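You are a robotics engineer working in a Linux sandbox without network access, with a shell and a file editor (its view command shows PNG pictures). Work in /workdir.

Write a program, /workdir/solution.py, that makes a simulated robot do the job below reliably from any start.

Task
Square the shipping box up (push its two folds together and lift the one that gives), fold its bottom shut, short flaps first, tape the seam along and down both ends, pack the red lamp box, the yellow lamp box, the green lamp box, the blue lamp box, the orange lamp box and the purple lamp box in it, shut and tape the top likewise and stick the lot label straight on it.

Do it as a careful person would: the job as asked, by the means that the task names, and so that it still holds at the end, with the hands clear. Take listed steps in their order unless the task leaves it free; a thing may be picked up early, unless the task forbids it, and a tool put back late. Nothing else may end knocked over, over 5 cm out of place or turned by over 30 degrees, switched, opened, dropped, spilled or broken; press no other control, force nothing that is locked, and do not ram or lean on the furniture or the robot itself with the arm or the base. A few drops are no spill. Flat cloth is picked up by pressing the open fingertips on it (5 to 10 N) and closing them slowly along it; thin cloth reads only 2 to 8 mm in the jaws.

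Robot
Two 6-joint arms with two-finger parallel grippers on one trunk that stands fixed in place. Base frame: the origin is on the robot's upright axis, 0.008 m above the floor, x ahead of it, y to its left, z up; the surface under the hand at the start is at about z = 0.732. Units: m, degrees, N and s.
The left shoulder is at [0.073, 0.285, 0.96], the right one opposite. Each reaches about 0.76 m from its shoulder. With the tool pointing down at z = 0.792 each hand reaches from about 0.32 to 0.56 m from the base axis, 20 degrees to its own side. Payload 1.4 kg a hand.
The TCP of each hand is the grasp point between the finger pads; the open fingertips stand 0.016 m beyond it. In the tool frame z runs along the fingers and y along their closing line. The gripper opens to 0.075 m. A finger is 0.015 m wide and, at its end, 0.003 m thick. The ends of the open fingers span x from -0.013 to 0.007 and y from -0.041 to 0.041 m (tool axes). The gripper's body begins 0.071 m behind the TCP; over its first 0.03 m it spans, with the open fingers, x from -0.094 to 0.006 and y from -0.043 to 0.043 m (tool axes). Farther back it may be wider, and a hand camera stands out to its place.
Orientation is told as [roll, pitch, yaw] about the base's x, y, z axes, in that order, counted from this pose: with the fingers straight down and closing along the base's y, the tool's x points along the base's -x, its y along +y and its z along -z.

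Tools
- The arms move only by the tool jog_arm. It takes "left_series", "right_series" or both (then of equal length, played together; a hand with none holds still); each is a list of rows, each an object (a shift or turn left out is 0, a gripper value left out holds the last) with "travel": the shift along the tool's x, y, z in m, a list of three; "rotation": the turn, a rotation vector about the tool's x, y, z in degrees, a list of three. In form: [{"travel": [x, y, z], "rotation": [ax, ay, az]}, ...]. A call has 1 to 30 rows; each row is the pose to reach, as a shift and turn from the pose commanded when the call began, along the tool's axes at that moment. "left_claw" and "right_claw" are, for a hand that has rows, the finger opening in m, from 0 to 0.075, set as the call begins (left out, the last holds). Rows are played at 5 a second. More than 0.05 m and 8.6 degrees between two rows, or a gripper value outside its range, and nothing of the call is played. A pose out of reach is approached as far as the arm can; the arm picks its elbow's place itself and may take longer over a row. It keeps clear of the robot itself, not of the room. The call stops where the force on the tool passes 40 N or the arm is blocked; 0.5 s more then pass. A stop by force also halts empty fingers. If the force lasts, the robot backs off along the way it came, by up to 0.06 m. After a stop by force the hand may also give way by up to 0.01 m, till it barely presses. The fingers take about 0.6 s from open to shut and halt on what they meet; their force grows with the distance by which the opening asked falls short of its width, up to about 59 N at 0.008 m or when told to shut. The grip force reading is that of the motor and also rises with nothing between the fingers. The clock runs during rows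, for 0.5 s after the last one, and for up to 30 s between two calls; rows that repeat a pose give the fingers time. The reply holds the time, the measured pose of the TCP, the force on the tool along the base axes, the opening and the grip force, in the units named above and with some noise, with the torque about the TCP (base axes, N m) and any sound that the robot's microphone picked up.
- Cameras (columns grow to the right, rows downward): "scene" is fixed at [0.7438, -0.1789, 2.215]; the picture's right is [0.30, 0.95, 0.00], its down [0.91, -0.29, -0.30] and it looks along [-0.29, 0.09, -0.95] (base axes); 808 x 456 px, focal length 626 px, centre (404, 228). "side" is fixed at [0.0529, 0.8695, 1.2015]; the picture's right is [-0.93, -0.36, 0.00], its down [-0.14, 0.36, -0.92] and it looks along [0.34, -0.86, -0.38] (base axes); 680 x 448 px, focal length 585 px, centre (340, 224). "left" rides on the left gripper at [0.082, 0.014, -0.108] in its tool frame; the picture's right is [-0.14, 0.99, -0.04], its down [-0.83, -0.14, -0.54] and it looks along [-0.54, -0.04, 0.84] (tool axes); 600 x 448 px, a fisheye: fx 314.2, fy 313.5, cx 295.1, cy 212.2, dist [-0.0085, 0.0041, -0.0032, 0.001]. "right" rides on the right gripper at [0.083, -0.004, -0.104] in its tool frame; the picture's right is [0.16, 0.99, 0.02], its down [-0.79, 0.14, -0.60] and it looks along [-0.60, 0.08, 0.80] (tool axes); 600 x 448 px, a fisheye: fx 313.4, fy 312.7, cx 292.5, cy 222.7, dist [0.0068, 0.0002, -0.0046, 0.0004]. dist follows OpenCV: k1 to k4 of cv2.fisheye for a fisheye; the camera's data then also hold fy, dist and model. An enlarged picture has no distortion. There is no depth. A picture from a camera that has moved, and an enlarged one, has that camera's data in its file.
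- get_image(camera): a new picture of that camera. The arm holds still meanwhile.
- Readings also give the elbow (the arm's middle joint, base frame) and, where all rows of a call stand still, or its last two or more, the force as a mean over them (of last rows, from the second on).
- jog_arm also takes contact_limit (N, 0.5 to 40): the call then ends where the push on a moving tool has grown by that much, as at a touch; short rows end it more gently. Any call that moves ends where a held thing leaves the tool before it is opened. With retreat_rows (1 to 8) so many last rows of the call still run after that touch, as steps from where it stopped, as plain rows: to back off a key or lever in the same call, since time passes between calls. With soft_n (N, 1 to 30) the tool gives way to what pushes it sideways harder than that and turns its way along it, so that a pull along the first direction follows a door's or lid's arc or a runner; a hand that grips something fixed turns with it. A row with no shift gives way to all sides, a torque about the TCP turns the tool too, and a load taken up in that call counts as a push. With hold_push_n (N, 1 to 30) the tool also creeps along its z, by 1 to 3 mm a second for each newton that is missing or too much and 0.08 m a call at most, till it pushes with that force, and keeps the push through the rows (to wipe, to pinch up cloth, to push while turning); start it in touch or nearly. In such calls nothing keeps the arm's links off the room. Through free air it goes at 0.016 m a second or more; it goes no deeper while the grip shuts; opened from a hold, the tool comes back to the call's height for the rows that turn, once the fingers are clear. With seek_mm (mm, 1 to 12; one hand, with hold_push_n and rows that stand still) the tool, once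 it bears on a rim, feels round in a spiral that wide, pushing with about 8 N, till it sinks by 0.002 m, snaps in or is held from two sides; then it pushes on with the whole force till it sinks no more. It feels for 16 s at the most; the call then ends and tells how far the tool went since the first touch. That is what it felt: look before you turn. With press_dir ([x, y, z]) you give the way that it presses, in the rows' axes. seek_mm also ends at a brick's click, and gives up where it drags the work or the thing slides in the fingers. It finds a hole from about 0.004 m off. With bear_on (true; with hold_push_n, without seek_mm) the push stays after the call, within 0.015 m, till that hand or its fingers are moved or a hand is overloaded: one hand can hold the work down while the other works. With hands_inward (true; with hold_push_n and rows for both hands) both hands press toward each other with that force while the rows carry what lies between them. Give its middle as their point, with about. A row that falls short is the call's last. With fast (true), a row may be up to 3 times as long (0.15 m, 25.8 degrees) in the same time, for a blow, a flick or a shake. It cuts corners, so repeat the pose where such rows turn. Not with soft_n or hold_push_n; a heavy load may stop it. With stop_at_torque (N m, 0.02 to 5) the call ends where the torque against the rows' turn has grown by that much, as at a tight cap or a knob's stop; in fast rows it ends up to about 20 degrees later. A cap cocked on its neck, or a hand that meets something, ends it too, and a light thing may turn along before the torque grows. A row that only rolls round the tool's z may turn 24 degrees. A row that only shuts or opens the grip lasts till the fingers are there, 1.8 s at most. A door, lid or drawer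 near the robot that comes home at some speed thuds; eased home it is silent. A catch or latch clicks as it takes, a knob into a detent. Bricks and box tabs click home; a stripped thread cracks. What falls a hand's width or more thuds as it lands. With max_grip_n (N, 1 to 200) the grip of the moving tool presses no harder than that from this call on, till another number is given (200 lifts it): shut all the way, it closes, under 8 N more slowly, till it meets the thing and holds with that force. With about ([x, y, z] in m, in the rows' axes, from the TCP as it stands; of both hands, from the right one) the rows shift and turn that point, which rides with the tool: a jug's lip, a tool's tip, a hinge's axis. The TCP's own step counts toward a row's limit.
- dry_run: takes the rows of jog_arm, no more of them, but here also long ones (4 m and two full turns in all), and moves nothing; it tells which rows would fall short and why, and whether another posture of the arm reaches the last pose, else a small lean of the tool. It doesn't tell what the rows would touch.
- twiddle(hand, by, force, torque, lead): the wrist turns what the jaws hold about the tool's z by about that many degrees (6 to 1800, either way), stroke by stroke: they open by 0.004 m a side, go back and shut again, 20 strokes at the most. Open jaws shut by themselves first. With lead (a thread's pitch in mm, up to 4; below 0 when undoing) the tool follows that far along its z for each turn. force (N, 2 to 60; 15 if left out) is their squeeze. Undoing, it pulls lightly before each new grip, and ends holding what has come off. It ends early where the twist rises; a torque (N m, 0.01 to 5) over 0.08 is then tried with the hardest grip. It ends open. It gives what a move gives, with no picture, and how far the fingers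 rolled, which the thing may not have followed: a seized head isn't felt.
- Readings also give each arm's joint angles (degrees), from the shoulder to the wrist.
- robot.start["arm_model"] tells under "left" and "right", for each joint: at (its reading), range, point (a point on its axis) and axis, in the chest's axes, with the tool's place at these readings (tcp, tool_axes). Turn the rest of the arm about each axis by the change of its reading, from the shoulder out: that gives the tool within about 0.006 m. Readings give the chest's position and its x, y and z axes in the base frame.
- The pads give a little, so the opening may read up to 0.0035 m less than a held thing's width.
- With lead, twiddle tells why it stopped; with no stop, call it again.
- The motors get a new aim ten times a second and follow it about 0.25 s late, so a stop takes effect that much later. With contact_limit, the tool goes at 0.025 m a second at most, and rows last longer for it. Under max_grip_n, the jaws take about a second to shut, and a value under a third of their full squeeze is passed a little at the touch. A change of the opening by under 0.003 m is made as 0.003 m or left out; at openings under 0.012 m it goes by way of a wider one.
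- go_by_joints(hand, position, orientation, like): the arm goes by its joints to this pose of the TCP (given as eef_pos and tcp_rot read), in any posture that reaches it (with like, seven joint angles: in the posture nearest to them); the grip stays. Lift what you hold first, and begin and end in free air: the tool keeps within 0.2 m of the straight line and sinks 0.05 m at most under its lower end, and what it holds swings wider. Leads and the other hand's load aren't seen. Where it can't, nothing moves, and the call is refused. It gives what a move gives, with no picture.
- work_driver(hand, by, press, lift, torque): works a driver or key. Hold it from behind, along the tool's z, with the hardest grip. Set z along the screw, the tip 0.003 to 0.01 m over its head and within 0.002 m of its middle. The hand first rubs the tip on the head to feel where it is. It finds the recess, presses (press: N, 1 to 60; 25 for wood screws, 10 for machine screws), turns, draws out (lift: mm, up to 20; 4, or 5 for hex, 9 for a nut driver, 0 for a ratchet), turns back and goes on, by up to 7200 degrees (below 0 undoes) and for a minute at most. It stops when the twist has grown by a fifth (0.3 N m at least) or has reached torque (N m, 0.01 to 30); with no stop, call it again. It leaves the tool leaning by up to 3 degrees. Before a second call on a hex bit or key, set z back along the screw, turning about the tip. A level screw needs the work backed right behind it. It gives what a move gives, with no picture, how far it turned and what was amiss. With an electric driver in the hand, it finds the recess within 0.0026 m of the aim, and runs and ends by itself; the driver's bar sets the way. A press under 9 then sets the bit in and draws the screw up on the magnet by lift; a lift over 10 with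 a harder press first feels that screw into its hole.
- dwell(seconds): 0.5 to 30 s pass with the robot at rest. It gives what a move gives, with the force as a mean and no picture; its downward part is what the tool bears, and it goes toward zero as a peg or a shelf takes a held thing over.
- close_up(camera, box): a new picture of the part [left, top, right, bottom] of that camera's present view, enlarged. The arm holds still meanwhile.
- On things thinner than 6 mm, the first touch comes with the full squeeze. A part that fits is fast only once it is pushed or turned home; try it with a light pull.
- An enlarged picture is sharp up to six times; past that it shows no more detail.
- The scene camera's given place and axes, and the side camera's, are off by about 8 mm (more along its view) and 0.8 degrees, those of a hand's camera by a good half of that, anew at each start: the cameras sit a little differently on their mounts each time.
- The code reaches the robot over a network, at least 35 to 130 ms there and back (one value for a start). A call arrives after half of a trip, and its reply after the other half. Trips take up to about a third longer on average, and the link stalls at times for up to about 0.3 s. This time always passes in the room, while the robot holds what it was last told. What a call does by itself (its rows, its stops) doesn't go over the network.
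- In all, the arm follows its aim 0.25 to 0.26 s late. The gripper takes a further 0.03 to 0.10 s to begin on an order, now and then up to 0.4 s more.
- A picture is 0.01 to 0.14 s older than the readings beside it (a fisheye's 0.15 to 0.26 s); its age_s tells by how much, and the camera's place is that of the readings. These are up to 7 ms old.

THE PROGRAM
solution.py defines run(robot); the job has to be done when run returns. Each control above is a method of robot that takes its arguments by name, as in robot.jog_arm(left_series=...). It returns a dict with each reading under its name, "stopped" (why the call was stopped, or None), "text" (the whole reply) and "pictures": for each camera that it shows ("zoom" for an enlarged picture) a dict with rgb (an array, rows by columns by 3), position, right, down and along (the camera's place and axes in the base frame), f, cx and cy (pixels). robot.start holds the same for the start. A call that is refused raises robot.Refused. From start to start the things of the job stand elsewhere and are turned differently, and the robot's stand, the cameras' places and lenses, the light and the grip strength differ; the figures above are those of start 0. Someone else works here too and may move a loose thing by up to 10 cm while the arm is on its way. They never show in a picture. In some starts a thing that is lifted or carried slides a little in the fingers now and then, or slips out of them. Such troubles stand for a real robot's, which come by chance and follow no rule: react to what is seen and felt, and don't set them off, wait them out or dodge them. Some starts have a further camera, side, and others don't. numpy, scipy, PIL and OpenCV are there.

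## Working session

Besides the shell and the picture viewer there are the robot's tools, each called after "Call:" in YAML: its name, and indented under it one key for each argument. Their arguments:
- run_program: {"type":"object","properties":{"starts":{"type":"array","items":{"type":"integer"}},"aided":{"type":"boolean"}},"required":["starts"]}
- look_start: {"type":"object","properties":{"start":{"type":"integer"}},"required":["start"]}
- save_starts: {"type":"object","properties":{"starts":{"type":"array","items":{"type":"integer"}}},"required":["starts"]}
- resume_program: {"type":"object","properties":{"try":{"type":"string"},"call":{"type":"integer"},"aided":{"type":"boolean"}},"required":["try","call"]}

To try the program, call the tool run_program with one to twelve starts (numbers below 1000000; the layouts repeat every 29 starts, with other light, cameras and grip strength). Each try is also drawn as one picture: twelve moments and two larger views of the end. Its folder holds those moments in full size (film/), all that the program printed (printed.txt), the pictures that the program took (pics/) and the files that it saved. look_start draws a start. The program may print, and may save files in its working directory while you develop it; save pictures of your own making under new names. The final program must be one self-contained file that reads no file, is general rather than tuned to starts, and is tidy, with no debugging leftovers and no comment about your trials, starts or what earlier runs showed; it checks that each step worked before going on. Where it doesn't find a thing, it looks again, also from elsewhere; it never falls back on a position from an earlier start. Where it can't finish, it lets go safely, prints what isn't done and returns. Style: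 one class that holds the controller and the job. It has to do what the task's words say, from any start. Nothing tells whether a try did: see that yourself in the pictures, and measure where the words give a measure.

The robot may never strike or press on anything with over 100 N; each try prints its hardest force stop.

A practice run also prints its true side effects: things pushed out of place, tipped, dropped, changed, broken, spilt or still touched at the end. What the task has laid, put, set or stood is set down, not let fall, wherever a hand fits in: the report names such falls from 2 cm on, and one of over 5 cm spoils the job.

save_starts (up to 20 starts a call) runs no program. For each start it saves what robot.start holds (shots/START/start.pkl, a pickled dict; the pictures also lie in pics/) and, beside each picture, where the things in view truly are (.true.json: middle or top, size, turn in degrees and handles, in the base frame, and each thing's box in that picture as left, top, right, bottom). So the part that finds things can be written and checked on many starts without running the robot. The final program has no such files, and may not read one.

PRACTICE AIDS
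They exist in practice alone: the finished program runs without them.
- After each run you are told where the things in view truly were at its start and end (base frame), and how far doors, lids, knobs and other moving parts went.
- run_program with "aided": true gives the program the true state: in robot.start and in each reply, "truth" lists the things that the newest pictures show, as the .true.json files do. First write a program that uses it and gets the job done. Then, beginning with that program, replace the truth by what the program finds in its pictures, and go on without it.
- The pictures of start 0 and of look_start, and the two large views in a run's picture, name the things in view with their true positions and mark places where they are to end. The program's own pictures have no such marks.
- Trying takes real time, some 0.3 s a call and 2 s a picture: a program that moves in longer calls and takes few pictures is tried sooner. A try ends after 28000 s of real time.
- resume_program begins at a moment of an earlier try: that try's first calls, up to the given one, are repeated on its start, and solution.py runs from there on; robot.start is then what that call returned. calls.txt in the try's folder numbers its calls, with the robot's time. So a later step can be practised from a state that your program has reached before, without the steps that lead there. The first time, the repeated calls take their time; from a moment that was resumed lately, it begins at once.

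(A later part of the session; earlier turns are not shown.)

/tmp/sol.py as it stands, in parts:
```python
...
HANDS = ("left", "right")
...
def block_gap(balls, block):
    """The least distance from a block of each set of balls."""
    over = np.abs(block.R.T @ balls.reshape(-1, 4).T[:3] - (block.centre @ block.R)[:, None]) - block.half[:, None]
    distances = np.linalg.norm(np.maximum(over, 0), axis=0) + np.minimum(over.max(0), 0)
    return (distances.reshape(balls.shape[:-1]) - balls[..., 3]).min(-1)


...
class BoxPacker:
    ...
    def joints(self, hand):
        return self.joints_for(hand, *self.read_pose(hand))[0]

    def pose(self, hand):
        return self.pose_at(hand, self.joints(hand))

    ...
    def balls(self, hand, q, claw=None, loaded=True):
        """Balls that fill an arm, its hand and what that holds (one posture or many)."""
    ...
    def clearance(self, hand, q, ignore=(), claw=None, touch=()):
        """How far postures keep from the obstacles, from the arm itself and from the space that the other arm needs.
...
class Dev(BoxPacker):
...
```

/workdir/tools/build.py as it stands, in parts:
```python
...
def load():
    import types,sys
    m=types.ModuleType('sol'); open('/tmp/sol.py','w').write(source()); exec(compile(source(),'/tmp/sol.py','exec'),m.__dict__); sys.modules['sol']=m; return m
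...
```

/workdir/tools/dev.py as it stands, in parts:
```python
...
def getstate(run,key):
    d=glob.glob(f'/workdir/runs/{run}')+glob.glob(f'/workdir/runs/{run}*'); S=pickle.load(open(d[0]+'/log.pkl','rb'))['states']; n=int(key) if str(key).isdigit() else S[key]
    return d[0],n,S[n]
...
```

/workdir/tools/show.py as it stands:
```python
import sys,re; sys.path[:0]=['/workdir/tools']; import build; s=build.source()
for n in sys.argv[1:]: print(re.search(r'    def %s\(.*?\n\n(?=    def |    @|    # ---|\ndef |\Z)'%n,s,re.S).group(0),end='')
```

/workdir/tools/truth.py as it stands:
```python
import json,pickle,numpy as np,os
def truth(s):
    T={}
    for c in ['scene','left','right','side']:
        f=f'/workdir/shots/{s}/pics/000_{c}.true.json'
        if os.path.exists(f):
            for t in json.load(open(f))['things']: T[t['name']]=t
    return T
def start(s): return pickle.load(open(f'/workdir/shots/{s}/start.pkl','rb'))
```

```bash
cd /workdir && sed -n 98,108p runs/120_start0/calls.txt; cat > /tmp/c33.py <<'EOF'
import sys; sys.path.insert(0,'/workdir/tools')
from off import *
import pickle,warnings; warnings.simplefilter('ignore')
run,a,z=sys.argv[1],int(sys.argv[2]),int(sys.argv[3])
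S=pickle.load(open(f'/workdir/runs/{run}/log.pkl','rb'))['states']
for k in sorted(k for k in S if isinstance(k,int) and a<=k<=z):
    b=Dev(SimpleNamespace(start={}),pickle.loads(zlib.decompress(S[k])))
    print(k,b.places.get('box',b.places.get('carton')).round(3),*[f"{h[0]}: {(1000*(b.pose(h).p-b.table*Z)).round()} miss {(1000*(b.pose(h).p-b.arms[h].goal.p)).round()} ff {b.arms[h].goal.force.round()} F {np.round(b.reply[h+'_ft_force'])}" for h in HANDS])
EOF
cp /tmp/c33.py tools/trace.py; ./py tools/trace.py 120_start0 94 107;  ./py tools/trace.py 120_start17 150 160; ./py tools/trace.py 120_start23 100 124
```

```text
98 183.7 s jog_arm
99 184.7 s jog_arm
100 186.2 s jog_arm
101 186.2 s close_up
102 186.6 s close_up
103 190.1 s jog_arm
104 190.9 s jog_arm
105 192.7 s jog_arm
106 195.3 s jog_arm
107 196.7 s dwell
94 [  0.371   0.024 -94.184] l: [348. 146. 102.] miss [-1. -2. -1.] ff [-0. -0.  0.] F [ 1. -0.  0.] r: [ 320. -244.  105.] miss [2. 2. 2.] ff [ 0.  0. -0.] F [-0. -0.  1.]
95 [  0.371   0.024 -94.184] l: [347. 146.   5.] miss [-0. -2.  2.] ff [-0. -0.  0.] F [-1.  1.  2.] r: [ 320. -246.    5.] miss [1. 0. 2.] ff [ 0.  0. -0.] F [-0.  0.  1.]
96 [  0.371   0.024 -94.184] l: [346. 144.   4.] miss [-1.  8.  4.] ff [-0. -0. -2.] F [-2.  4.  7.] r: [ 320. -237.    4.] miss [ 0. -2.  1.] ff [ 0.  0. -0.] F [-0. -1. -0.]
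97 [  0.371   0.024 -94.184] l: [365. 183.   3.] miss [-13.  -8.   3.] ff [ 1. -4. -1.] F [-6.  2.  4.] r: [ 447. -183.    3.] miss [ 0. -7.  0.] ff [-1.  4. -0.] F [-4. -7.  2.]
98 [  0.371   0.024 -94.184] l: [374. 202.  97.] miss [-2. -0. -3.] ff [ 0. -0.  0.] F [ 1. -1. -3.] r: [ 449. -188.   97.] miss [ 0. -2. -3.] ff [-0.  0. -0.] F [-2.  0. -1.]
99 [  0.431   0.088 -79.531] l: [406. 208. 103.] miss [-2. -0. -0.] ff [ 0. -0.  0.] F [-4. -0.  0.] r: [ 449. -187.   97.] miss [ 0. -2. -3.] ff [-0.  0. -0.] F [-1. -1. -1.]
100 [  0.431   0.088 -79.531] l: [406. 208. 103.] miss [-2.  0. -0.] ff [ 0. -0.  0.] F [-0. -0.  1.] r: [ 481. -180.  104.] miss [ 1. -0.  1.] ff [-0.  0. -0.] F [-1.  0. -1.]
101 [  0.431   0.088 -79.531] l: [406. 208. 103.] miss [-2.  0. -0.] ff [ 0. -0.  0.] F [-0. -0.  1.] r: [ 481. -180.  104.] miss [ 1. -0.  1.] ff [-0.  0. -0.] F [-1.  0. -1.]
102 [  0.424   0.082 -78.155] l: [406. 208. 103.] miss [-2.  0. -0.] ff [ 0. -0.  0.] F [-0. -0.  1.] r: [ 481. -180.  104.] miss [ 1. -0.  1.] ff [-0.  0. -0.] F [-1.  0. -1.]
103 [  0.424   0.082 -78.155] l: [399. 201.   6.] miss [ 0. -1.  3.] ff [ 0. -0.  0.] F [1. 0. 2.] r: [ 481. -184.    6.] miss [1. 1. 3.] ff [-0.  0. -0.] F [-3.  0.  1.]
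104 [  0.424   0.082 -78.155] l: [397. 203.   2.] miss [-2.  1.  2.] ff [ 0. -0. -3.] F [-1.  2.  7.] r: [ 481. -184.    6.] miss [1. 1. 3.] ff [-0.  0. -0.] F [-1.  0.  0.]
105 [  0.424   0.082 -78.155] l: [397. 202.   3.] miss [-4. 11.  3.] ff [ 0. -0. -3.] F [-2.  5.  8.] r: [ 482. -183.    2.] miss [ 2.  1. 11.] ff [-0.  0.  0.] F [-2. -0.  6.]
107 [  0.424   0.082 -78.155] l: [399. 196.   4.] miss [0. 0. 0.] ff [0. 0. 0.] F [ 0.  0. -0.] r: [ 476. -174.    8.] miss [0. 0. 0.] ff [0. 0. 0.] F [ 0. -1. -0.]
150 [  0.43    0.069 -72.093  87.953] l: [230. 400. 282.] miss [2. 1. 1.] ff [0. 0. 0.] F [0. 0. 1.] r: [404. 121. 188.] miss [-2.  1. -1.] ff [ 0.  0. -6.] F [-0.  1.  4.]
151 [  0.431   0.065 -71.754  87.347] l: [508. 164. 299.] miss [-0.  2.  3.] ff [0. 0. 0.] F [-0.  1.  2.] r: [405. 121. 188.] miss [-2.  1. -1.] ff [ 0.  0. -6.] F [-1.  2.  5.]
152 [  0.431   0.065 -71.754  87.347] l: [455. 146. 233.] miss [-1.  1.  1.] ff [ -2.  -1. -11.] F [-0.  4. 13.] r: [405. 121. 188.] miss [-1.  1. -1.] ff [ 0.  0. -6.] F [-1.  1.  4.]
153 [  0.431   0.065 -71.754  87.347] l: [455. 146. 233.] miss [-1.  1.  1.] ff [ -2.  -1. -11.] F [-0.  4. 13.] r: [405. 121. 188.] miss [-1.  1. -1.] ff [ 0.  0. -6.] F [-1.  1.  4.]
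154 [  0.43    0.064 -71.943  88.466] l: [440. 146. 198.] miss [ -5.   6. -18.] ff [  0.   0. -12.] F [2. 1. 8.] r: [396.  28. 288.] miss [-0.  1. -6.] ff [0. 0. 0.] F [-4. -1. -2.]
155 [  0.43    0.064 -71.943  88.466] l: [442. 139. 196.] miss [10.  4.  7.] ff [  0.   0. -12.] F [-0.  1. 10.] r: [396.  29. 288.] miss [-0.  1. -5.] ff [0. 0. 0.] F [-0.  0. -2.]
156 [  0.43    0.064 -71.943  88.466] l: [442. 139. 196.] miss [10.  4.  7.] ff [  0.   0. -12.] F [-0.  1. 10.] r: [396.  29. 288.] miss [-0.  1. -5.] ff [0. 0. 0.] F [-0.  0. -2.]
157 [  0.422   0.052 -69.285  88.286] l: [442. 139. 196.] miss [10.  4.  7.] ff [  0.   0. -12.] F [ 2. -1. 11.] r: [460.  24. 291.] miss [-0. -0. -0.] ff [0. 0. 0.] F [5. 4. 4.]
160 [  0.422   0.052 -69.285  88.286] l: [436. 143. 189.] miss [ 5.  7. -1.] ff [  0.   0. -12.] F [ 0.  1. 11.] r: [454.  46. 200.] miss [ 0. -0.  0.] ff [0. 0. 0.] F [-0.  1.  1.]
100 [  0.479   0.212 -65.479] l: [427. 322. 101.] miss [-2. -1. -2.] ff [ 0. -0.  0.] F [2. 0. 1.] r: [623. -23.  92.] miss [-1. -1. -8.] ff [-0.  0. -0.] F [ 0.  0. -1.]
101 [  0.479   0.212 -65.479] l: [427. 322. 101.] miss [-2. -1. -2.] ff [ 0. -0.  0.] F [2. 1. 0.] r: [593. -35.  99.] miss [ 1.  1. -4.] ff [-0.  0. -0.] F [ 3.  1. -1.]
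102 [  0.479   0.212 -65.479] l: [427. 322. 101.] miss [-2. -1. -2.] ff [ 0. -0.  0.] F [2. 1. 0.] r: [593. -35.  99.] miss [ 1.  1. -4.] ff [-0.  0. -0.] F [ 3.  1. -1.]
103 [  0.486   0.211 -68.085] l: [427. 322. 101.] miss [-2. -1. -2.] ff [ 0. -0.  0.] F [2. 1. 0.] r: [593. -35.  99.] miss [ 1.  1. -4.] ff [-0.  0. -0.] F [ 3.  1. -1.]
104 [  0.486   0.211 -68.085] l: [442. 326.   5.] miss [1. 1. 2.] ff [ 0. -0.  0.] F [-1. -1.  0.] r: [588. -41.   7.] miss [-0.  1.  4.] ff [-0.  0. -0.] F [-0. -0. -0.]
105 [  0.486   0.211 -68.085] l: [440. 327.   1.] miss [-1.  2.  1.] ff [ 0. -0. -3.] F [-1.  2.  6.] r: [588. -41.   7.] miss [-0.  1.  4.] ff [-0.  0. -0.] F [-2. -1.  0.]
106 [  0.486   0.211 -68.085] l: [440. 325.   1.] miss [-5. 11.  1.] ff [ 0. -0. -3.] F [-1.  3.  6.] r: [588. -40.   3.] miss [ 0.  1. 12.] ff [-0.  0.  0.] F [-2. -0.  4.]
107 [  0.486   0.211 -68.085] l: [444. 318.   2.] miss [-1.  4.  2.] ff [ 2. -5. -3.] F [-1.  8.  5.] r: [579. -26.   7.] miss [-5.  6. -2.] ff [-2.  5. -0.] F [ 6. -1. -2.]
108 [  0.486   0.211 -68.085] l: [444. 317.   1.] miss [-1.  3.  1.] ff [ 3. -7. -5.] F [-4.  8.  5.] r: [577. -24.   7.] miss [-7.  8. -3.] ff [-3.  7. -0.] F [ 5. -6. -0.]
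109 [  0.486   0.211 -68.085] l: [444. 317.   2.] miss [-1.  3.  2.] ff [ 3. -7. -2.] F [-3.  7.  4.] r: [571. -21.  62.] miss [ -8.  -0. -14.] ff [-3.  7. -2.] F [ 2. -6. -0.]
110 [  0.486   0.211 -68.085] l: [444. 316.   2.] miss [-1.  2.  2.] ff [  4. -10.  -2.] F [-4. 12.  4.] r: [571. -19.  69.] miss [-9.  2. -8.] ff [-4. 10. -2.] F [ 5. -9.  1.]
111 [  0.486   0.211 -68.085] l: [445. 315.   2.] miss [-0.  1.  2.] ff [  5. -13.  -2.] F [-4. 14.  2.] r: [569. -18.  67.] miss [-11.   3. -10.] ff [-5. 13. -3.] F [  6. -11.   3.]
112 [  0.486   0.211 -68.085] l: [445. 315.   2.] miss [0. 1. 2.] ff [  6. -15.  -2.] F [-7. 16.  2.] r: [568. -16.  70.] miss [-12.   5.  -7.] ff [-6. 15. -4.] F [ 12. -13.   2.]
113 [  0.486   0.211 -68.085] l: [445. 314.   2.] miss [ 1. -0.  2.] ff [  7. -18.  -1.] F [-9. 18.  3.] r: [566. -16.  66.] miss [-14.   5. -11.] ff [-7. 18. -4.] F [  8. -18.   2.]
114 [  0.486   0.211 -68.085] l: [446. 313.   3.] miss [ 1. -1.  3.] ff [  8. -21.  -1.] F [-10.  22.   2.] r: [563. -16.  64.] miss [-17.   6. -12.] ff [-8. 21. -5.] F [  6. -21.   3.]
115 [  0.486   0.211 -68.085] l: [451. 307.   5.] miss [ 6. -7.  5.] ff [  9. -24.  -1.] F [-10.  22.  -0.] r: [555.   9.  92.] miss [-25.  30.  15.] ff [-9. 24. -5.] F [  4. -20.  11.]
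117 [  0.486   0.211 -68.085] l: [477. 225. 178.] miss [-1. -7. -1.] ff [ 1. -3. -1.] F [-0. -0. -1.] r: [520. 116. 154.] miss [-9.  9.  2.] ff [-1.  3.  1.] F [-7. -4. -1.]
119 [  0.486   0.211 -68.085] l: [455. 298.  18.] miss [ 10. -15.  16.] ff [ 1. -2.  2.] F [-2.  0.  1.] r: [514. 115. 145.] miss [-14.   8.  -7.] ff [-1.  2. -2.] F [-0. -0. -0.]
120 [  0.486   0.211 -68.085  90.   ] l: [434. 334.  30.] miss [-2. -3. -2.] ff [0. 0. 0.] F [ 4.  2. -2.] r: [542.  72. 172.] miss [-1.  1.  0.] ff [0. 0. 0.] F [8. 4. 1.]
121 [  0.486   0.211 -68.085  90.   ] l: [229. 401. 279.] miss [2. 1. 2.] ff [0. 0. 0.] F [ 1.  2. -1.] r: [542.  71. 171.] miss [-1.  1. -1.] ff [0. 0. 0.] F [4. 2. 1.]
122 [  0.486   0.211 -68.085  90.   ] l: [229. 401. 279.] miss [2. 1. 2.] ff [0. 0. 0.] F [-0. -0. -0.] r: [ 164. -471.  278.] miss [ 3. -0.  1.] ff [0. 0. 0.] F [ 2. -1.  2.]
123 [  0.486   0.211 -68.085  90.   ] l: [229. 401. 279.] miss [2. 1. 2.] ff [0. 0. 0.] F [-0. -0. -0.] r: [ 164. -471.  278.] miss [ 3. -0.  1.] ff [0. 0. 0.] F [ 2. -1.  2.]
124 [  0.486   0.211 -68.085  90.   ] l: [229. 401. 279.] miss [2. 1. 2.] ff [0. 0. 0.] F [-0. -0. -0.] r: [ 164. -471.  278.] miss [ 3. -0.  1.] ff [0. 0. 0.] F [ 2. -1.  2.]
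```

```bash
cd /workdir && for f in runs/11[67]_*/out.txt runs/120_*/out.txt; do echo "$(basename $(dirname $f)) $(grep -E '^fold|^[0-9]+ 0\.|^\[ .*\] (\[|None)' $f | tr '\n' ' ' | sed 's/  */ /g')"; done | cut -c1-170; cat src/35_shapes.py; ./py tools/show.py spot_carton locate note approach
```

```text
116_start18 fold -0.0026 fold -0.0029 fold -0.0001 23 0.0215 [ 0.474 0.2348 -70.6617] [ 0.4756 0.2234 -73.6237 88.6536] 
116_start19 fold -0.0004 17 0.0195 [ 0.445 0.0724 -86.4112] [ 0.4465 0.0554 -87.4348 93.3791] 
116_start20 fold -0.0157 [ 0.4701 0.2309 -104.6494] None fold 0.0017 fold -0.002 fold -0.0001 17 0.017 [ 0.3984 0.2266 -66.433 ] [ 0.4029 0.213 -69.6952 92.5798] 
116_start21 fold -0.0011 17 0.0164 [ 0.3955 0.2131 -65.0652] [ 0.3986 0.199 -67.6227 91.1139] 
116_start22 fold -0.0015 fold 0.0013 fold -0.0036 fold 0.0005 20 0.0201 [ 0.4412 0.2218 -67.8426] [ 0.4447 0.2082 -69.7641 91.2249] 
116_start23 fold -0.0003 23 0.0236 [ 0.4968 0.2113 -69.2608] [ 0.4876 0.187 -73.145 91.6127] 
116_start24 fold 0.0031 fold -0.002 fold -0.0012 17 0.019 [ 0.4128 0.1382 -73.5921] [ 0.4169 0.1272 -76.3332 90.8898] 
116_start25 
116_start26 fold 0.0007 20 0.0187 [ 0.4057 0.1957 -74.2717] [ 0.4095 0.194 -75.1841 88.285 ] 
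116_start27 fold 0.0 20 0.0208 [ 0.4038 0.1671 -76.1963] [ 0.4067 0.1562 -77.2382 84.8217] 
116_start28 fold 0.0014 fold -0.0002 14 0.0145 [ 0.4599 0.0971 -74.9321] [ 0.466 0.0827 -77.2242 90.8926] 
117_start1 fold 0.0012 20 0.0199 [ 0.4424 0.0646 -85.5656] [ 0.4446 0.0494 -87.9969 91.7615] 
117_start13 fold 0.0009 26 0.0224 [ 0.5051 0.1738 -71.549 ] [ 0.5 0.1512 -76.3556 91.0344] 
117_start16 fold -0.0006 23 0.0233 [ 0.4484 0.2148 -66.1517] [ 0.4512 0.1956 -68.2542 94.2775] 
117_start2 fold -0.0001 14 0.0126 [ 0.4354 0.1632 -71.1091] [ 0.4384 0.1528 -73.6181 90.2412] 
117_start22 fold 0.0024 fold -0.003 fold -0.0004 20 0.0188 [ 0.4203 0.2139 -68.3964] [ 0.4218 0.1937 -71.2503 91.3368] 
117_start23 
117_start25 fold 0.0006 20 0.019 [ 0.4112 0.1599 -76.2801] [ 0.4197 0.1479 -78.3659 90.7037] 
117_start4 fold -0.0087 [ 0.5274 0.1315 -99.0187] None fold 0.0002 17 0.019 [ 0.4801 0.1457 -82.1411] [ 0.4844 0.1309 -84.46 92.0062] 
117_start5 fold 0.0001 17 0.018 [ 0.4419 0.0567 -90.191 ] [ 0.4382 0.0413 -92.7193 91.1639] 
117_start6 fold 0.0015 fold -0.0019 fold -0.0011 17 0.0181 [ 0.4396 0.0782 -81.5999] [ 0.442 0.0639 -84.2847 92.0639] 
117_start7 fold 0.0024 fold -0.0047 fold -0.0023 fold -0.0009 17 0.0218 [ 0.4681 0.1496 -75.0926] [ 0.4689 0.1432 -77.3226 88.7663] 
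117_start9 fold 0.0007 17 0.0183 [ 0.4354 0.1348 -73.3589] [ 0.4411 0.1238 -75.2977 91.09 ] 
120_start0 
120_start10 fold -0.0009 17 0.0152 [ 0.3945 0.1034 -89.8 ] [ 0.3975 0.0856 -91.5602 92.8012] 
120_start12 fold 0.0012 20 0.0223 [ 0.4404 0.0986 -80.3093] [ 0.4452 0.0838 -82.3472 91.2718] 
120_start14 fold -0.0007 17 0.0185 [ 0.4543 0.0632 -88.5741] [ 0.454 0.0506 -89.9017 91.1313] 
120_start17 fold 0.0028 fold -0.0009 17 0.021 [ 0.4626 0.1463 -76.4839] [ 0.4621 0.1326 -78.7017 88.2894] 
120_start20 fold 0.0021 fold -0.002 fold -0.0026 fold -0.0025 17 0.0175 [ 0.4328 0.1463 -77.4569] [ 0.4352 0.1344 -79.8694 92.4515] 
120_start22 fold 0.001 20 0.0229 [ 0.4617 0.1074 -81.2678] [ 0.4648 0.093 -82.8593 91.96 ] 
120_start23 fold 0.0009 26 0.0422 [ 0.4863 0.2113 -68.0846] None 
120_start26 fold 0.0006 17 0.0164 [ 0.437 0.1005 -81.5603] [ 0.4389 0.0867 -83.799 91.9576] 
120_start3 fold 0.0012 17 0.0182 [ 0.4489 0.081 -75.9285] [ 0.4573 0.0621 -77.886 93.4785] 
120_start4 fold 0.0006 17 0.0166 [ 0.4366 0.0772 -88.6178] [ 0.4373 0.0672 -90.5669 89.7595] 
120_start8 fold -0.0012 17 0.0187 [ 0.4069 0.0765 -92.5221] [ 0.409 0.0669 -94.028 88.6991] 
    # ------------------------------------------------------------------ the things' shapes

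    @staticmethod
    def carton(centre, R, corner=90, upper=(0, 0, 0, 0), lower=(0, 0, 0, 0)):
        """The carton's panels. R holds u, a and the tube's axis; flaps count front, right, back, left."""
        u, a, axis = R.T
        slant = mix(corner, u, a)
        blocks = []
        for side, along, over in zip(range(4), (u, slant, -u, -slant), (-slant, u, slant, -u)):
            length, apart = (WIDTH, LENGTH) if side % 2 else (LENGTH, WIDTH)
            height = HEIGHT - 2 * BOARD * (side % 2)
            outward = np.cross(along, axis)
            middle = centre + apart / 2 * over + BOARD / 2 * outward
            blocks.append(Block(middle, frame(axis, outward), vec(length, BOARD, height) / 2))
            for end, angle in ((axis, upper[side]), (-axis, lower[side])):
                flap = mix(angle, end, -outward)
                blocks.append(Block(middle + height / 2 * end + FLAP / 2 * flap, frame(flap, np.cross(flap, along)),
                                    vec(length - 0.006, BOARD, FLAP) / 2))
        return blocks

    def lying_carton(self, x, y, yaw, corner=2):
        """The carton on its front wall, whose middle is at x, y."""
        u = mix(yaw, X, Y)
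        centre = vec(x, y, self.table + BOARD) + WIDTH / 2 * mix(corner, u, Z)
        return self.carton(centre, np.stack([u, Z, np.cross(u, Z)], 1), corner)

    def flat_faces(self, place):
        """The faces of the flat carton that the light falls on, with their rounded edges."""
        blocks = [block._replace(half=block.half + (0.0012, 0, 0.0017)) for block in self.lying_carton(*place)]
        return ([corners(block._replace(half=block.half - 0.012 * X)) for block in blocks[:6]]
                + [corners(block)[[2, 3, 6, 7]] for block in blocks[6:]])

    def lying_gun(self, place):
        """The front end of the handle and the gun's axes: x along the handle, z along the roll's axle."""
        return vec(*place[:2], self.table + GUN_HALF), spin(place[2] * Z)

    @staticmethod
    def gun_faces(p, R):
        """The gun's blue parts: the handle and the face of the hub."""
        hub = HUB + 0.025 * Z + 0.0365 * mix(np.arange(0, 360, 15)[:, None], X, Y)
        handle = [corners(HANDLE._replace(half=HANDLE.half - 0.004 * (1 - axis))) for axis in (X, Y, Z)]
        return [p + np.vstack(handle) @ R.T, p + hub @ R.T]

    @staticmethod
    def gun_blocks(p, R):
        parts = [HANDLE, Block(vec(0.138, -0.008, 0), spin(-35 * Z), vec(0.055, 0.022, GUN_HALF)),
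                 Block(HUB, np.eye(3), vec(0.055, 0.04, GUN_HALF)), Block(HUB, np.eye(3), vec(0.04, 0.055, GUN_HALF))]
        return [Block(p + R @ part.centre, R @ part.R, part.half) for part in parts]

    def lamp_block(self, place):
        """A lamp box that stands, or that is tipped over by 90 degrees."""
        x, y, yaw, side, height, tipped = place
        return Block(vec(x, y, self.table + (side if tipped else height) / 2), spin(yaw * Z) @ spin(tipped * Y),
                     vec(side, side, height) / 2)

    def label_block(self, place):
        return Block(vec(*place[:2], self.table + place[3]), spin(place[2] * Z), LABEL / 2)

    def feeder_block(self, place):
        R = spin(place[2] * Z)
        return Block(vec(*place[:2], self.table) + R @ (0, 0.039, FEEDER[2] / 2), R, FEEDER / 2)

    def standing_box(self, place, flaps=None):
        """The squared carton, which stands on its open flaps or on its shut bottom."""
        centre = vec(*place[:2], self.table + self.rim - HEIGHT / 2)
        return self.carton(centre, spin(place[2] * Z), place[3], self.flaps if flaps is None else flaps, [90 * (self.rim == ON_BOTTOM)] * 4)

    def spot_carton(self, view, guess, reach):
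        """The place of the lying carton. A guess with a fourth number is of one that has been opened by that angle."""
        def shape(place):
            return [corners(block) for block in self.lying_carton(*place)]
        flat = len(guess) == 3
        likeness = self.likeness(view, self.card[view.camera], 0.028, 0.4) if flat else self.shaded_card(view)
        place, score = self.search(view, likeness, shape, guess, reach, guess[2] + np.arange(-51, 52, 3))
        place, met = self.fit([view], [likeness], self.flat_faces if flat else shape, place, (0.02, 0.02, 5, 20)[:len(guess)])
        return place if score > 0.4 and met > 0.5 else None

    def locate(self, name, hand, guess=None, reach=0.13, near=False):
        """Finds a thing that lies within reach of where it was last seen, or of a guess."""
        spot, size = {"carton": (self.spot_carton, 0.2), "box": (self.spot_box, 0.12), "gun": (self.spot_gun, 0.08),
                      "label": (self.spot_label, 0.04)}.get(name, (partial(self.spot_lamp, name), 0.02))
        guess = self.places[name] if guess is None else guess
        area = self.patch(vec(*guess[:2], self.table + 0.05), reach + size, reach + size, (reach + size) / 2)
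        for view in self.looks(hand, area.reshape(-1, 3), near):
            place = spot(view, guess, reach)
            if place is not None:
                return self.note(name, place)
        raise RuntimeError(f"the {title(name)} isn't to be seen")

    def note(self, name, place):
        """Keeps a thing's place in mind, also as an obstacle."""
        self.places[name] = place
        if name == "carton":
            self.obstacles[name] = self.lying_carton(*place)
        elif name == "box":
            self.obstacles[name] = self.standing_box(place)
        elif name == "gun":
            self.obstacles[name] = self.gun_blocks(*self.lying_gun(place))
        elif name == "label":
            self.obstacles[name] = [self.label_block(place)]
            if place[3] < ON_BOTTOM - 0.02:
                self.obstacles["feeder"] = [self.feeder_block(place)]
        else:
            self.obstacles[name] = [self.lamp_block(place)]
        return place

    def approach(self, name, aims_at, claw=0, near=False):
        """Brings hands to the aims for a thing's place, and looks again till the thing is still in that place."""
        for attempt in range(5):
            before = self.places[name]
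            goals = aims_at(before)
            for hand, goal in goals.items():
                self.travel(hand, goal, claw)
            place = self.locate(name, hand, near=near)
            new = aims_at(place)
            if all(alike(goals[hand], new[hand]) for hand in goals) or attempt and np.linalg.norm((place - before)[:2]) < 0.015:
                for hand in goals:
                    if not alike(self.pose(hand), new[hand]):
                        self.travel(hand, new[hand], claw)
                return place
        raise RuntimeError(f"the {title(name)} doesn't stay in its place")
```

```bash
cd /workdir && cat > /tmp/c34.py <<'EOF'
import sys; sys.path.insert(0,'/workdir/tools')
from off import *
import warnings; warnings.simplefilter('ignore')
def st(run,k): return Dev(SimpleNamespace(start={}),pickle.loads(zlib.decompress(dev.getstate(run,k)[2])))
b=st('120_start10','end'); q=b.joints('left'); B=b.balls('left',q)
print(q,b.pose('left').p); print([round(float(block_gap(x[None],b.obstacles['robot'][0])),3) for x in B]); print([round(float(block_gap(x[None],b.obstacles['robot'][1])),3) for x in B]); print(b.clearance('left',q[None],('carton',)))
print(B.round(3))
for d in sorted(glob.glob('/workdir/runs/11[67]_*')+glob.glob('/workdir/runs/120_*')):
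    r=d.split('/')[-1]
    try: n=dev.getstate(r,'s3')[1]
    except KeyError: continue
    S=pickle.load(open(d+'/log.pkl','rb'))['states']; k=min(x for x in S if isinstance(x,int) and x>n); b=st(r,k); q=b.joints('left'); B=b.balls('left',q)
    g=np.array([block_gap(x[None],b.obstacles['robot'][0]) for x in B[6:]])
    print(r,b.places['carton'][:3].round(3),q.round(),g.min().round(3),g.argmin()+6,b.clearance('left',q[None],('carton',)).round(3))
EOF
./py /tmp/c34.py; ./py tools/show.py balls clearance gap room
```

```text
[ 86.028   -0.5887 158.6659 -26.0253 156.8693 -54.7777] [0.2399 0.0793 0.9257]
[-0.008, 0.042, 0.086, 0.13, 0.174, 0.218, 0.262, 0.306, 0.272, 0.265, 0.233, 0.202, 0.17, 0.138, 0.106, 0.072, 0.099, 0.125, 0.07, 0.064, 0.058, 0.053, 0.056, 0.08, 0.079, 0.078, 0.077, 0.076, 0.075, 0.073, 0.072, 0.071, 0.033, 0.044, 0.054, 0.065, 0.075, 0.086, 0.097, 0.036, 0.046, 0.057, 0.068, 0.078, 0.089, 0.099, 0.038, 0.049, 0.06, 0.07, 0.081, 0.092, 0.102, 0.027, 0.032, 0.039, 0.048, 0.058, 0.068, 0.079, 0.077, 0.069, 0.06, 0.053, 0.046, 0.041, 0.037, 0.036, 0.036, 0.037, 0.038, 0.038, 0.037, 0.035, 0.034, 0.032, 0.031, 0.029, 0.027, 0.026, 0.112, 0.11, 0.109, 0.109, 0.111, 0.113, 0.117, 0.116, 0.112, 0.108, 0.105, 0.104, 0.103, 0.103, 0.104, 0.105, 0.106, 0.108, 0.11, 0.11, 0.111, 0.111, 0.112, 0.113, 0.113, 0.114, 0.115]
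[0.19, 0.19, 0.191, 0.191, 0.191, 0.192, 0.192, 0.193, 0.104, 0.118, 0.107, 0.096, 0.085, 0.074, 0.064, 0.038, 0.033, 0.034, 0.032, 0.05, 0.07, 0.091, 0.179, 0.104, 0.111, 0.12, 0.129, 0.138, 0.147, 0.157, 0.167, 0.177, 0.137, 0.14, 0.143, 0.145, 0.148, 0.151, 0.153, 0.121, 0.123, 0.126, 0.129, 0.132, 0.135, 0.137, 0.111, 0.114, 0.117, 0.119, 0.122, 0.125, 0.128, 0.168, 0.178, 0.189, 0.199, 0.21, 0.221, 0.232, 0.229, 0.218, 0.208, 0.198, 0.188, 0.178, 0.168, 0.162, 0.155, 0.149, 0.143, 0.136, 0.138, 0.14, 0.141, 0.143, 0.145, 0.149, 0.153, 0.158, 0.189, 0.198, 0.207, 0.217, 0.226, 0.236, 0.245, 0.242, 0.232, 0.223, 0.213, 0.204, 0.194, 0.185, 0.179, 0.173, 0.167, 0.161, 0.155, 0.157, 0.16, 0.162, 0.164, 0.167, 0.171, 0.175, 0.18]
[0.0259]
[[0.042 0.281 0.912 0.045]
 [0.042 0.281 0.962 0.045]
 [0.042 0.282 1.006 0.045]
 [0.042 0.282 1.05  0.045]
 [0.042 0.283 1.094 0.045]
 [0.042 0.283 1.138 0.045]
 [0.042 0.283 1.182 0.045]
 [0.042 0.284 1.226 0.045]
 [0.048 0.211 1.211 0.064]
 [0.049 0.199 1.179 0.039]
 [0.05  0.187 1.147 0.039]
 [0.051 0.175 1.116 0.039]
 [0.052 0.162 1.084 0.039]
 [0.053 0.15  1.052 0.039]
 [0.054 0.138 1.02  0.039]
 [0.059 0.08  0.975 0.028]
 [0.06  0.059 1.002 0.028]
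 [0.062 0.038 1.028 0.028]
 [0.055 0.08  0.976 0.031]
 [0.077 0.075 0.97  0.031]
 [0.099 0.069 0.964 0.031]
 [0.121 0.063 0.959 0.031]
 [0.139 0.195 0.953 0.022]
 [0.103 0.093 0.963 0.008]
 [0.107 0.103 0.962 0.008]
 [0.111 0.114 0.961 0.008]
 [0.114 0.125 0.96  0.008]
 [0.118 0.135 0.959 0.008]
 [0.122 0.146 0.958 0.008]
 [0.126 0.157 0.956 0.008]
 [0.129 0.167 0.955 0.008]
 [0.133 0.178 0.954 0.008]
 [0.141 0.097 0.919 0.011]
 [0.143 0.097 0.93  0.011]
 [0.146 0.097 0.94  0.011]
 [0.149 0.097 0.951 0.011]
 [0.152 0.098 0.961 0.011]
 [0.155 0.098 0.972 0.011]
 [0.157 0.098 0.983 0.011]
 [0.131 0.058 0.922 0.011]
 [0.134 0.058 0.932 0.011]
 [0.137 0.059 0.943 0.011]
 [0.14  0.059 0.954 0.011]
 [0.142 0.059 0.964 0.011]
 [0.145 0.059 0.975 0.011]
 [0.148 0.059 0.985 0.011]
 [0.122 0.02  0.924 0.011]
 [0.125 0.02  0.935 0.011]
 [0.128 0.02  0.946 0.011]
 [0.13  0.02  0.956 0.011]
 [0.133 0.02  0.967 0.011]
 [0.136 0.02  0.978 0.011]
 [0.139 0.02  0.988 0.011]
 [0.164 0.098 0.903 0.002]
 [0.175 0.095 0.903 0.002]
 [0.186 0.092 0.903 0.002]
 [0.198 0.09  0.902 0.002]
 [0.209 0.087 0.902 0.002]
 [0.221 0.084 0.902 0.002]
 [0.232 0.081 0.902 0.002]
 [0.23  0.073 0.902 0.002]
 [0.22  0.068 0.904 0.002]
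 [0.21  0.063 0.905 0.002]
 [0.2   0.058 0.907 0.002]
 [0.19  0.054 0.908 0.002]
 [0.181 0.049 0.91  0.002]
 [0.171 0.044 0.911 0.002]
 [0.164 0.037 0.912 0.002]
 [0.158 0.029 0.913 0.002]
 [0.152 0.022 0.914 0.002]
 [0.145 0.014 0.915 0.002]
 [0.139 0.007 0.916 0.002]
 [0.141 0.018 0.914 0.002]
 [0.142 0.03  0.913 0.002]
 [0.144 0.042 0.911 0.002]
 [0.146 0.054 0.91  0.002]
 [0.147 0.065 0.908 0.002]
 [0.149 0.077 0.907 0.002]
 [0.151 0.089 0.905 0.002]
 [0.152 0.101 0.903 0.002]
 [0.185 0.098 0.985 0.002]
 [0.195 0.096 0.98  0.002]
 [0.205 0.093 0.974 0.002]
 [0.215 0.09  0.969 0.002]
 [0.225 0.087 0.964 0.002]
 [0.236 0.085 0.958 0.002]
 [0.246 0.082 0.953 0.002]
 [0.243 0.073 0.953 0.002]
 [0.234 0.068 0.957 0.002]
 [0.225 0.064 0.961 0.002]
 [0.216 0.059 0.964 0.002]
 [0.206 0.054 0.968 0.002]
 [0.197 0.049 0.972 0.002]
 [0.188 0.045 0.975 0.002]
 [0.182 0.037 0.978 0.002]
 [0.176 0.03  0.98  0.002]
 [0.17  0.022 0.983 0.002]
 [0.164 0.015 0.985 0.002]
 [0.158 0.007 0.988 0.002]
 [0.16  0.019 0.988 0.002]
 [0.162 0.031 0.988 0.002]
 [0.164 0.043 0.989 0.002]
 [0.166 0.054 0.989 0.002]
 [0.169 0.066 0.989 0.002]
 [0.171 0.078 0.99  0.002]
 [0.173 0.09  0.99  0.002]
 [0.175 0.101 0.99  0.002]]
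116_start18 [  0.476   0.223 -73.624] [ 68.   0. 166. -45. 158. -51.] 0.042 19 [0.042]
116_start19 [  0.447   0.055 -87.435] [ 79.  27. 154. -72. 159. -72.] 0.013 46 [0.013]
116_start20 [  0.403   0.213 -69.695] [ 81.   2. 148.  28. 163.   2.] 0.015 79 [0.011]
116_start21 [  0.399   0.199 -67.623] [ 80.  15. 142.  30. 166.   8.] 0.002 32 [0.002]
116_start22 [  0.445   0.208 -69.764] [ 76.  13. 157. -27. 170. -34.] 0.01 20 [0.01]
116_start23 [  0.488   0.187 -73.145] [ 65.  21. 159. -69. 159. -70.] 0.033 18 [0.033]
116_start24 [  0.417   0.127 -76.333] [ 85.  16. 148. -15. 170. -32.] 0.007 32 [0.007]
116_start26 [  0.41    0.194 -75.184] [ 86.   6. 152.  11. 169. -11.] 0.003 32 [0.003]
116_start27 [  0.407   0.156 -77.238] [ 84.  11. 150.  -3. 165. -17.] -0.002 32 [-0.002]
116_start28 [  0.466   0.083 -77.224] [ 77.  29. 142. -49. 166. -59.] 0.008 19 [0.008]
117_start1 [  0.445   0.049 -87.997] [ 82.  27. 152. -68. 161. -68.] 0.009 46 [0.009]
117_start13 [  0.5     0.151 -76.356] [ 67.  25. 156. -70. 156. -68.] 0.019 18 [0.019]
117_start16 [  0.451   0.196 -68.254] [ 75.  12. 154. -22. 170. -33.] 0.023 20 [0.023]
117_start2 [  0.438   0.153 -73.618] [ 78.  19. 153. -40. 169. -49.] 0.018 20 [0.018]
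117_start22 [  0.422   0.194 -71.25 ] [ 82.  11. 149.  11. 169.  -6.] 0.005 32 [0.005]
117_start25 [  0.42    0.148 -78.366] [ 83.  12. 158. -31. 167. -42.] 0.006 32 [0.006]
117_start4 [  0.484   0.131 -84.46 ] [ 63.  24. 163. -79. 147. -74.] 0.028 19 [0.028]
117_start5 [  0.438   0.041 -92.719] [ 86.  18. 158. -66. 159. -63.] 0.008 46 [0.008]
117_start6 [  0.442   0.064 -84.285] [ 82.  27. 151. -62. 163. -60.] 0.007 21 [0.007]
117_start7 [  0.469   0.143 -77.323] [ 74.  21. 157. -64. 162. -63.] 0.023 19 [0.023]
117_start9 [  0.441   0.124 -75.298] [ 78.  24. 149. -41. 167. -48.] 0.007 20 [0.007]
120_start10 [  0.397   0.086 -91.56 ] [ 86.  -1. 159. -26. 157. -55.] 0.026 79 [0.026]
120_start12 [  0.445   0.084 -82.347] [ 82.  25. 151. -57. 166. -62.] 0.009 20 [0.009]
120_start14 [  0.454   0.051 -89.902] [ 75.  29. 157. -77. 149. -73.] 0.013 20 [0.013]
120_start17 [  0.462   0.133 -78.702] [ 75.  25. 156. -67. 164. -64.] 0.018 20 [0.018]
120_start20 [  0.435   0.134 -79.869] [ 80.  16. 160. -53. 166. -55.] 0.016 46 [0.016]
120_start22 [  0.465   0.093 -82.859] [ 77.  25. 154. -66. 161. -64.] 0.01 20 [0.01]
120_start26 [  0.439   0.087 -83.799] [ 84.  21. 154. -54. 168. -60.] 0.008 46 [0.008]
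120_start3 [  0.457   0.062 -77.886] [ 76.  34. 139. -53. 165. -63.] 0.006 20 [0.006]
120_start4 [  0.437   0.067 -90.567] [ 78.  25. 159. -73. 155. -71.] 0.008 46 [0.008]
120_start8 [  0.409   0.067 -94.028] [ 88.  15. 165. -63. 157. -63.] 0.005 76 [0.005]
    def balls(self, hand, q, claw=None, loaded=True):
        """Balls that fill an arm, its hand and what that holds (one posture or many)."""
        arm = self.arms[hand]
        half = (arm.claw if claw is None else claw) / 2
        parts = [rod((-0.044, 0, -0.186), (-0.044, 0, -0.116), 0.031), [(0.088, 0, -0.129, 0.022)],
                 rod((-0.02, 0, -0.141), (0.07, 0, -0.131), 0.008)]
        parts += [rod((x, -0.033, -0.096), (x, 0.033, -0.096), 0.011) for x in (-0.004, -0.044, -0.084)]
        for side in (-1, 1):
            outline = vec((0.003, half + 0.02, -0.082), (0.003, half + 0.0015, -0.002),
                          (-0.006, half + 0.0015, -0.002), (-0.048, half + 0.008, -0.053),
                          (-0.092, half + 0.012, -0.075), (0.003, half + 0.02, -0.082)) * (1, side, 1)
            parts += [rod(start, end, 0.0025)[1:] for start, end in zip(outline, outline[1:])]
        parts = np.vstack(parts + ([arm.load.balls] if arm.load and loaded else []))
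        points, axes, p, R = self.chain(hand, q + arm.offsets)
        shoulder, elbow, forearm, wrist = (points[..., i, :] for i in range(1, 5))
        crook = elbow + 0.074 * mix(43, unit(forearm - elbow), np.cross(unit(forearm - elbow), axes[..., 1, :]))
        motor = wrist + 0.068 * np.cross(unit(wrist - forearm), axes[..., 1, :])
        links = np.concatenate([[shoulder - 0.05 * Z], np.linspace(shoulder, elbow, 7), np.linspace(crook, forearm, 7),
                                np.linspace(wrist, motor, 3)])
        centres = np.concatenate([np.moveaxis(links, 0, -2), p[..., None, :] + parts[:, :3] @ np.swapaxes(R, -1, -2)], -2)
        radii = np.r_[[0.045] * 8, 0.064, [0.039] * 6, [0.028] * 3, parts[:, 3]]
        return np.concatenate([centres + arm.shift, np.broadcast_to(radii, centres.shape[:-1])[..., None]], -1)

    def clearance(self, hand, q, ignore=(), claw=None, touch=()):
        """How far postures keep from the obstacles, from the arm itself and from the space that the other arm needs.

        The fingers and what they hold may touch the obstacles named in touch.
        """
        balls = self.balls(hand, q, claw)
        apart = np.linalg.norm(balls[..., :8, None, :3] - balls[..., None, 18::2, :3], axis=-1)
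        gaps = [self.gap(balls[..., 2:, :], (*ignore, *touch)),
                (apart - balls[..., :8, 3:] - balls[..., None, 18::2, 3]).min((-1, -2))]
        body = balls[..., balls.reshape(-1, *balls.shape[-2:])[0, :, 3] > 0.005, :]
        gaps += [block_gap(body, block) for name in touch for block in self.obstacles[name]]
        if "arm" not in ignore:
            gaps.append(ball_gap(balls, self.balls(OTHER[hand], self.arms[OTHER[hand]].commanded)) - 0.02)
        return np.min(gaps, 0)

    def gap(self, balls, ignore=()):
        """How far sets of balls keep from the obstacles."""
        gaps = [block_gap(balls, block) for name, blocks in self.obstacles.items() if name not in ignore
                for block in blocks]
        for field, height in self.clutter:
            above = np.maximum(balls[..., 2] - self.table - height, 0)
            gaps.append((np.hypot(self.on_map(field, balls), above) - balls[..., 3]).min(-1))
        return np.min(gaps, 0)

    def room(self, hand, goal):
        """The degrees left to the joints' ends at an aim."""
        arm = self.arms[hand]
        q, room = self.posture(hand, goal)
        q = q + self.give(hand, q, goal)
        return min(room, (q - arm.low).min(), (arm.high - q).min())
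```

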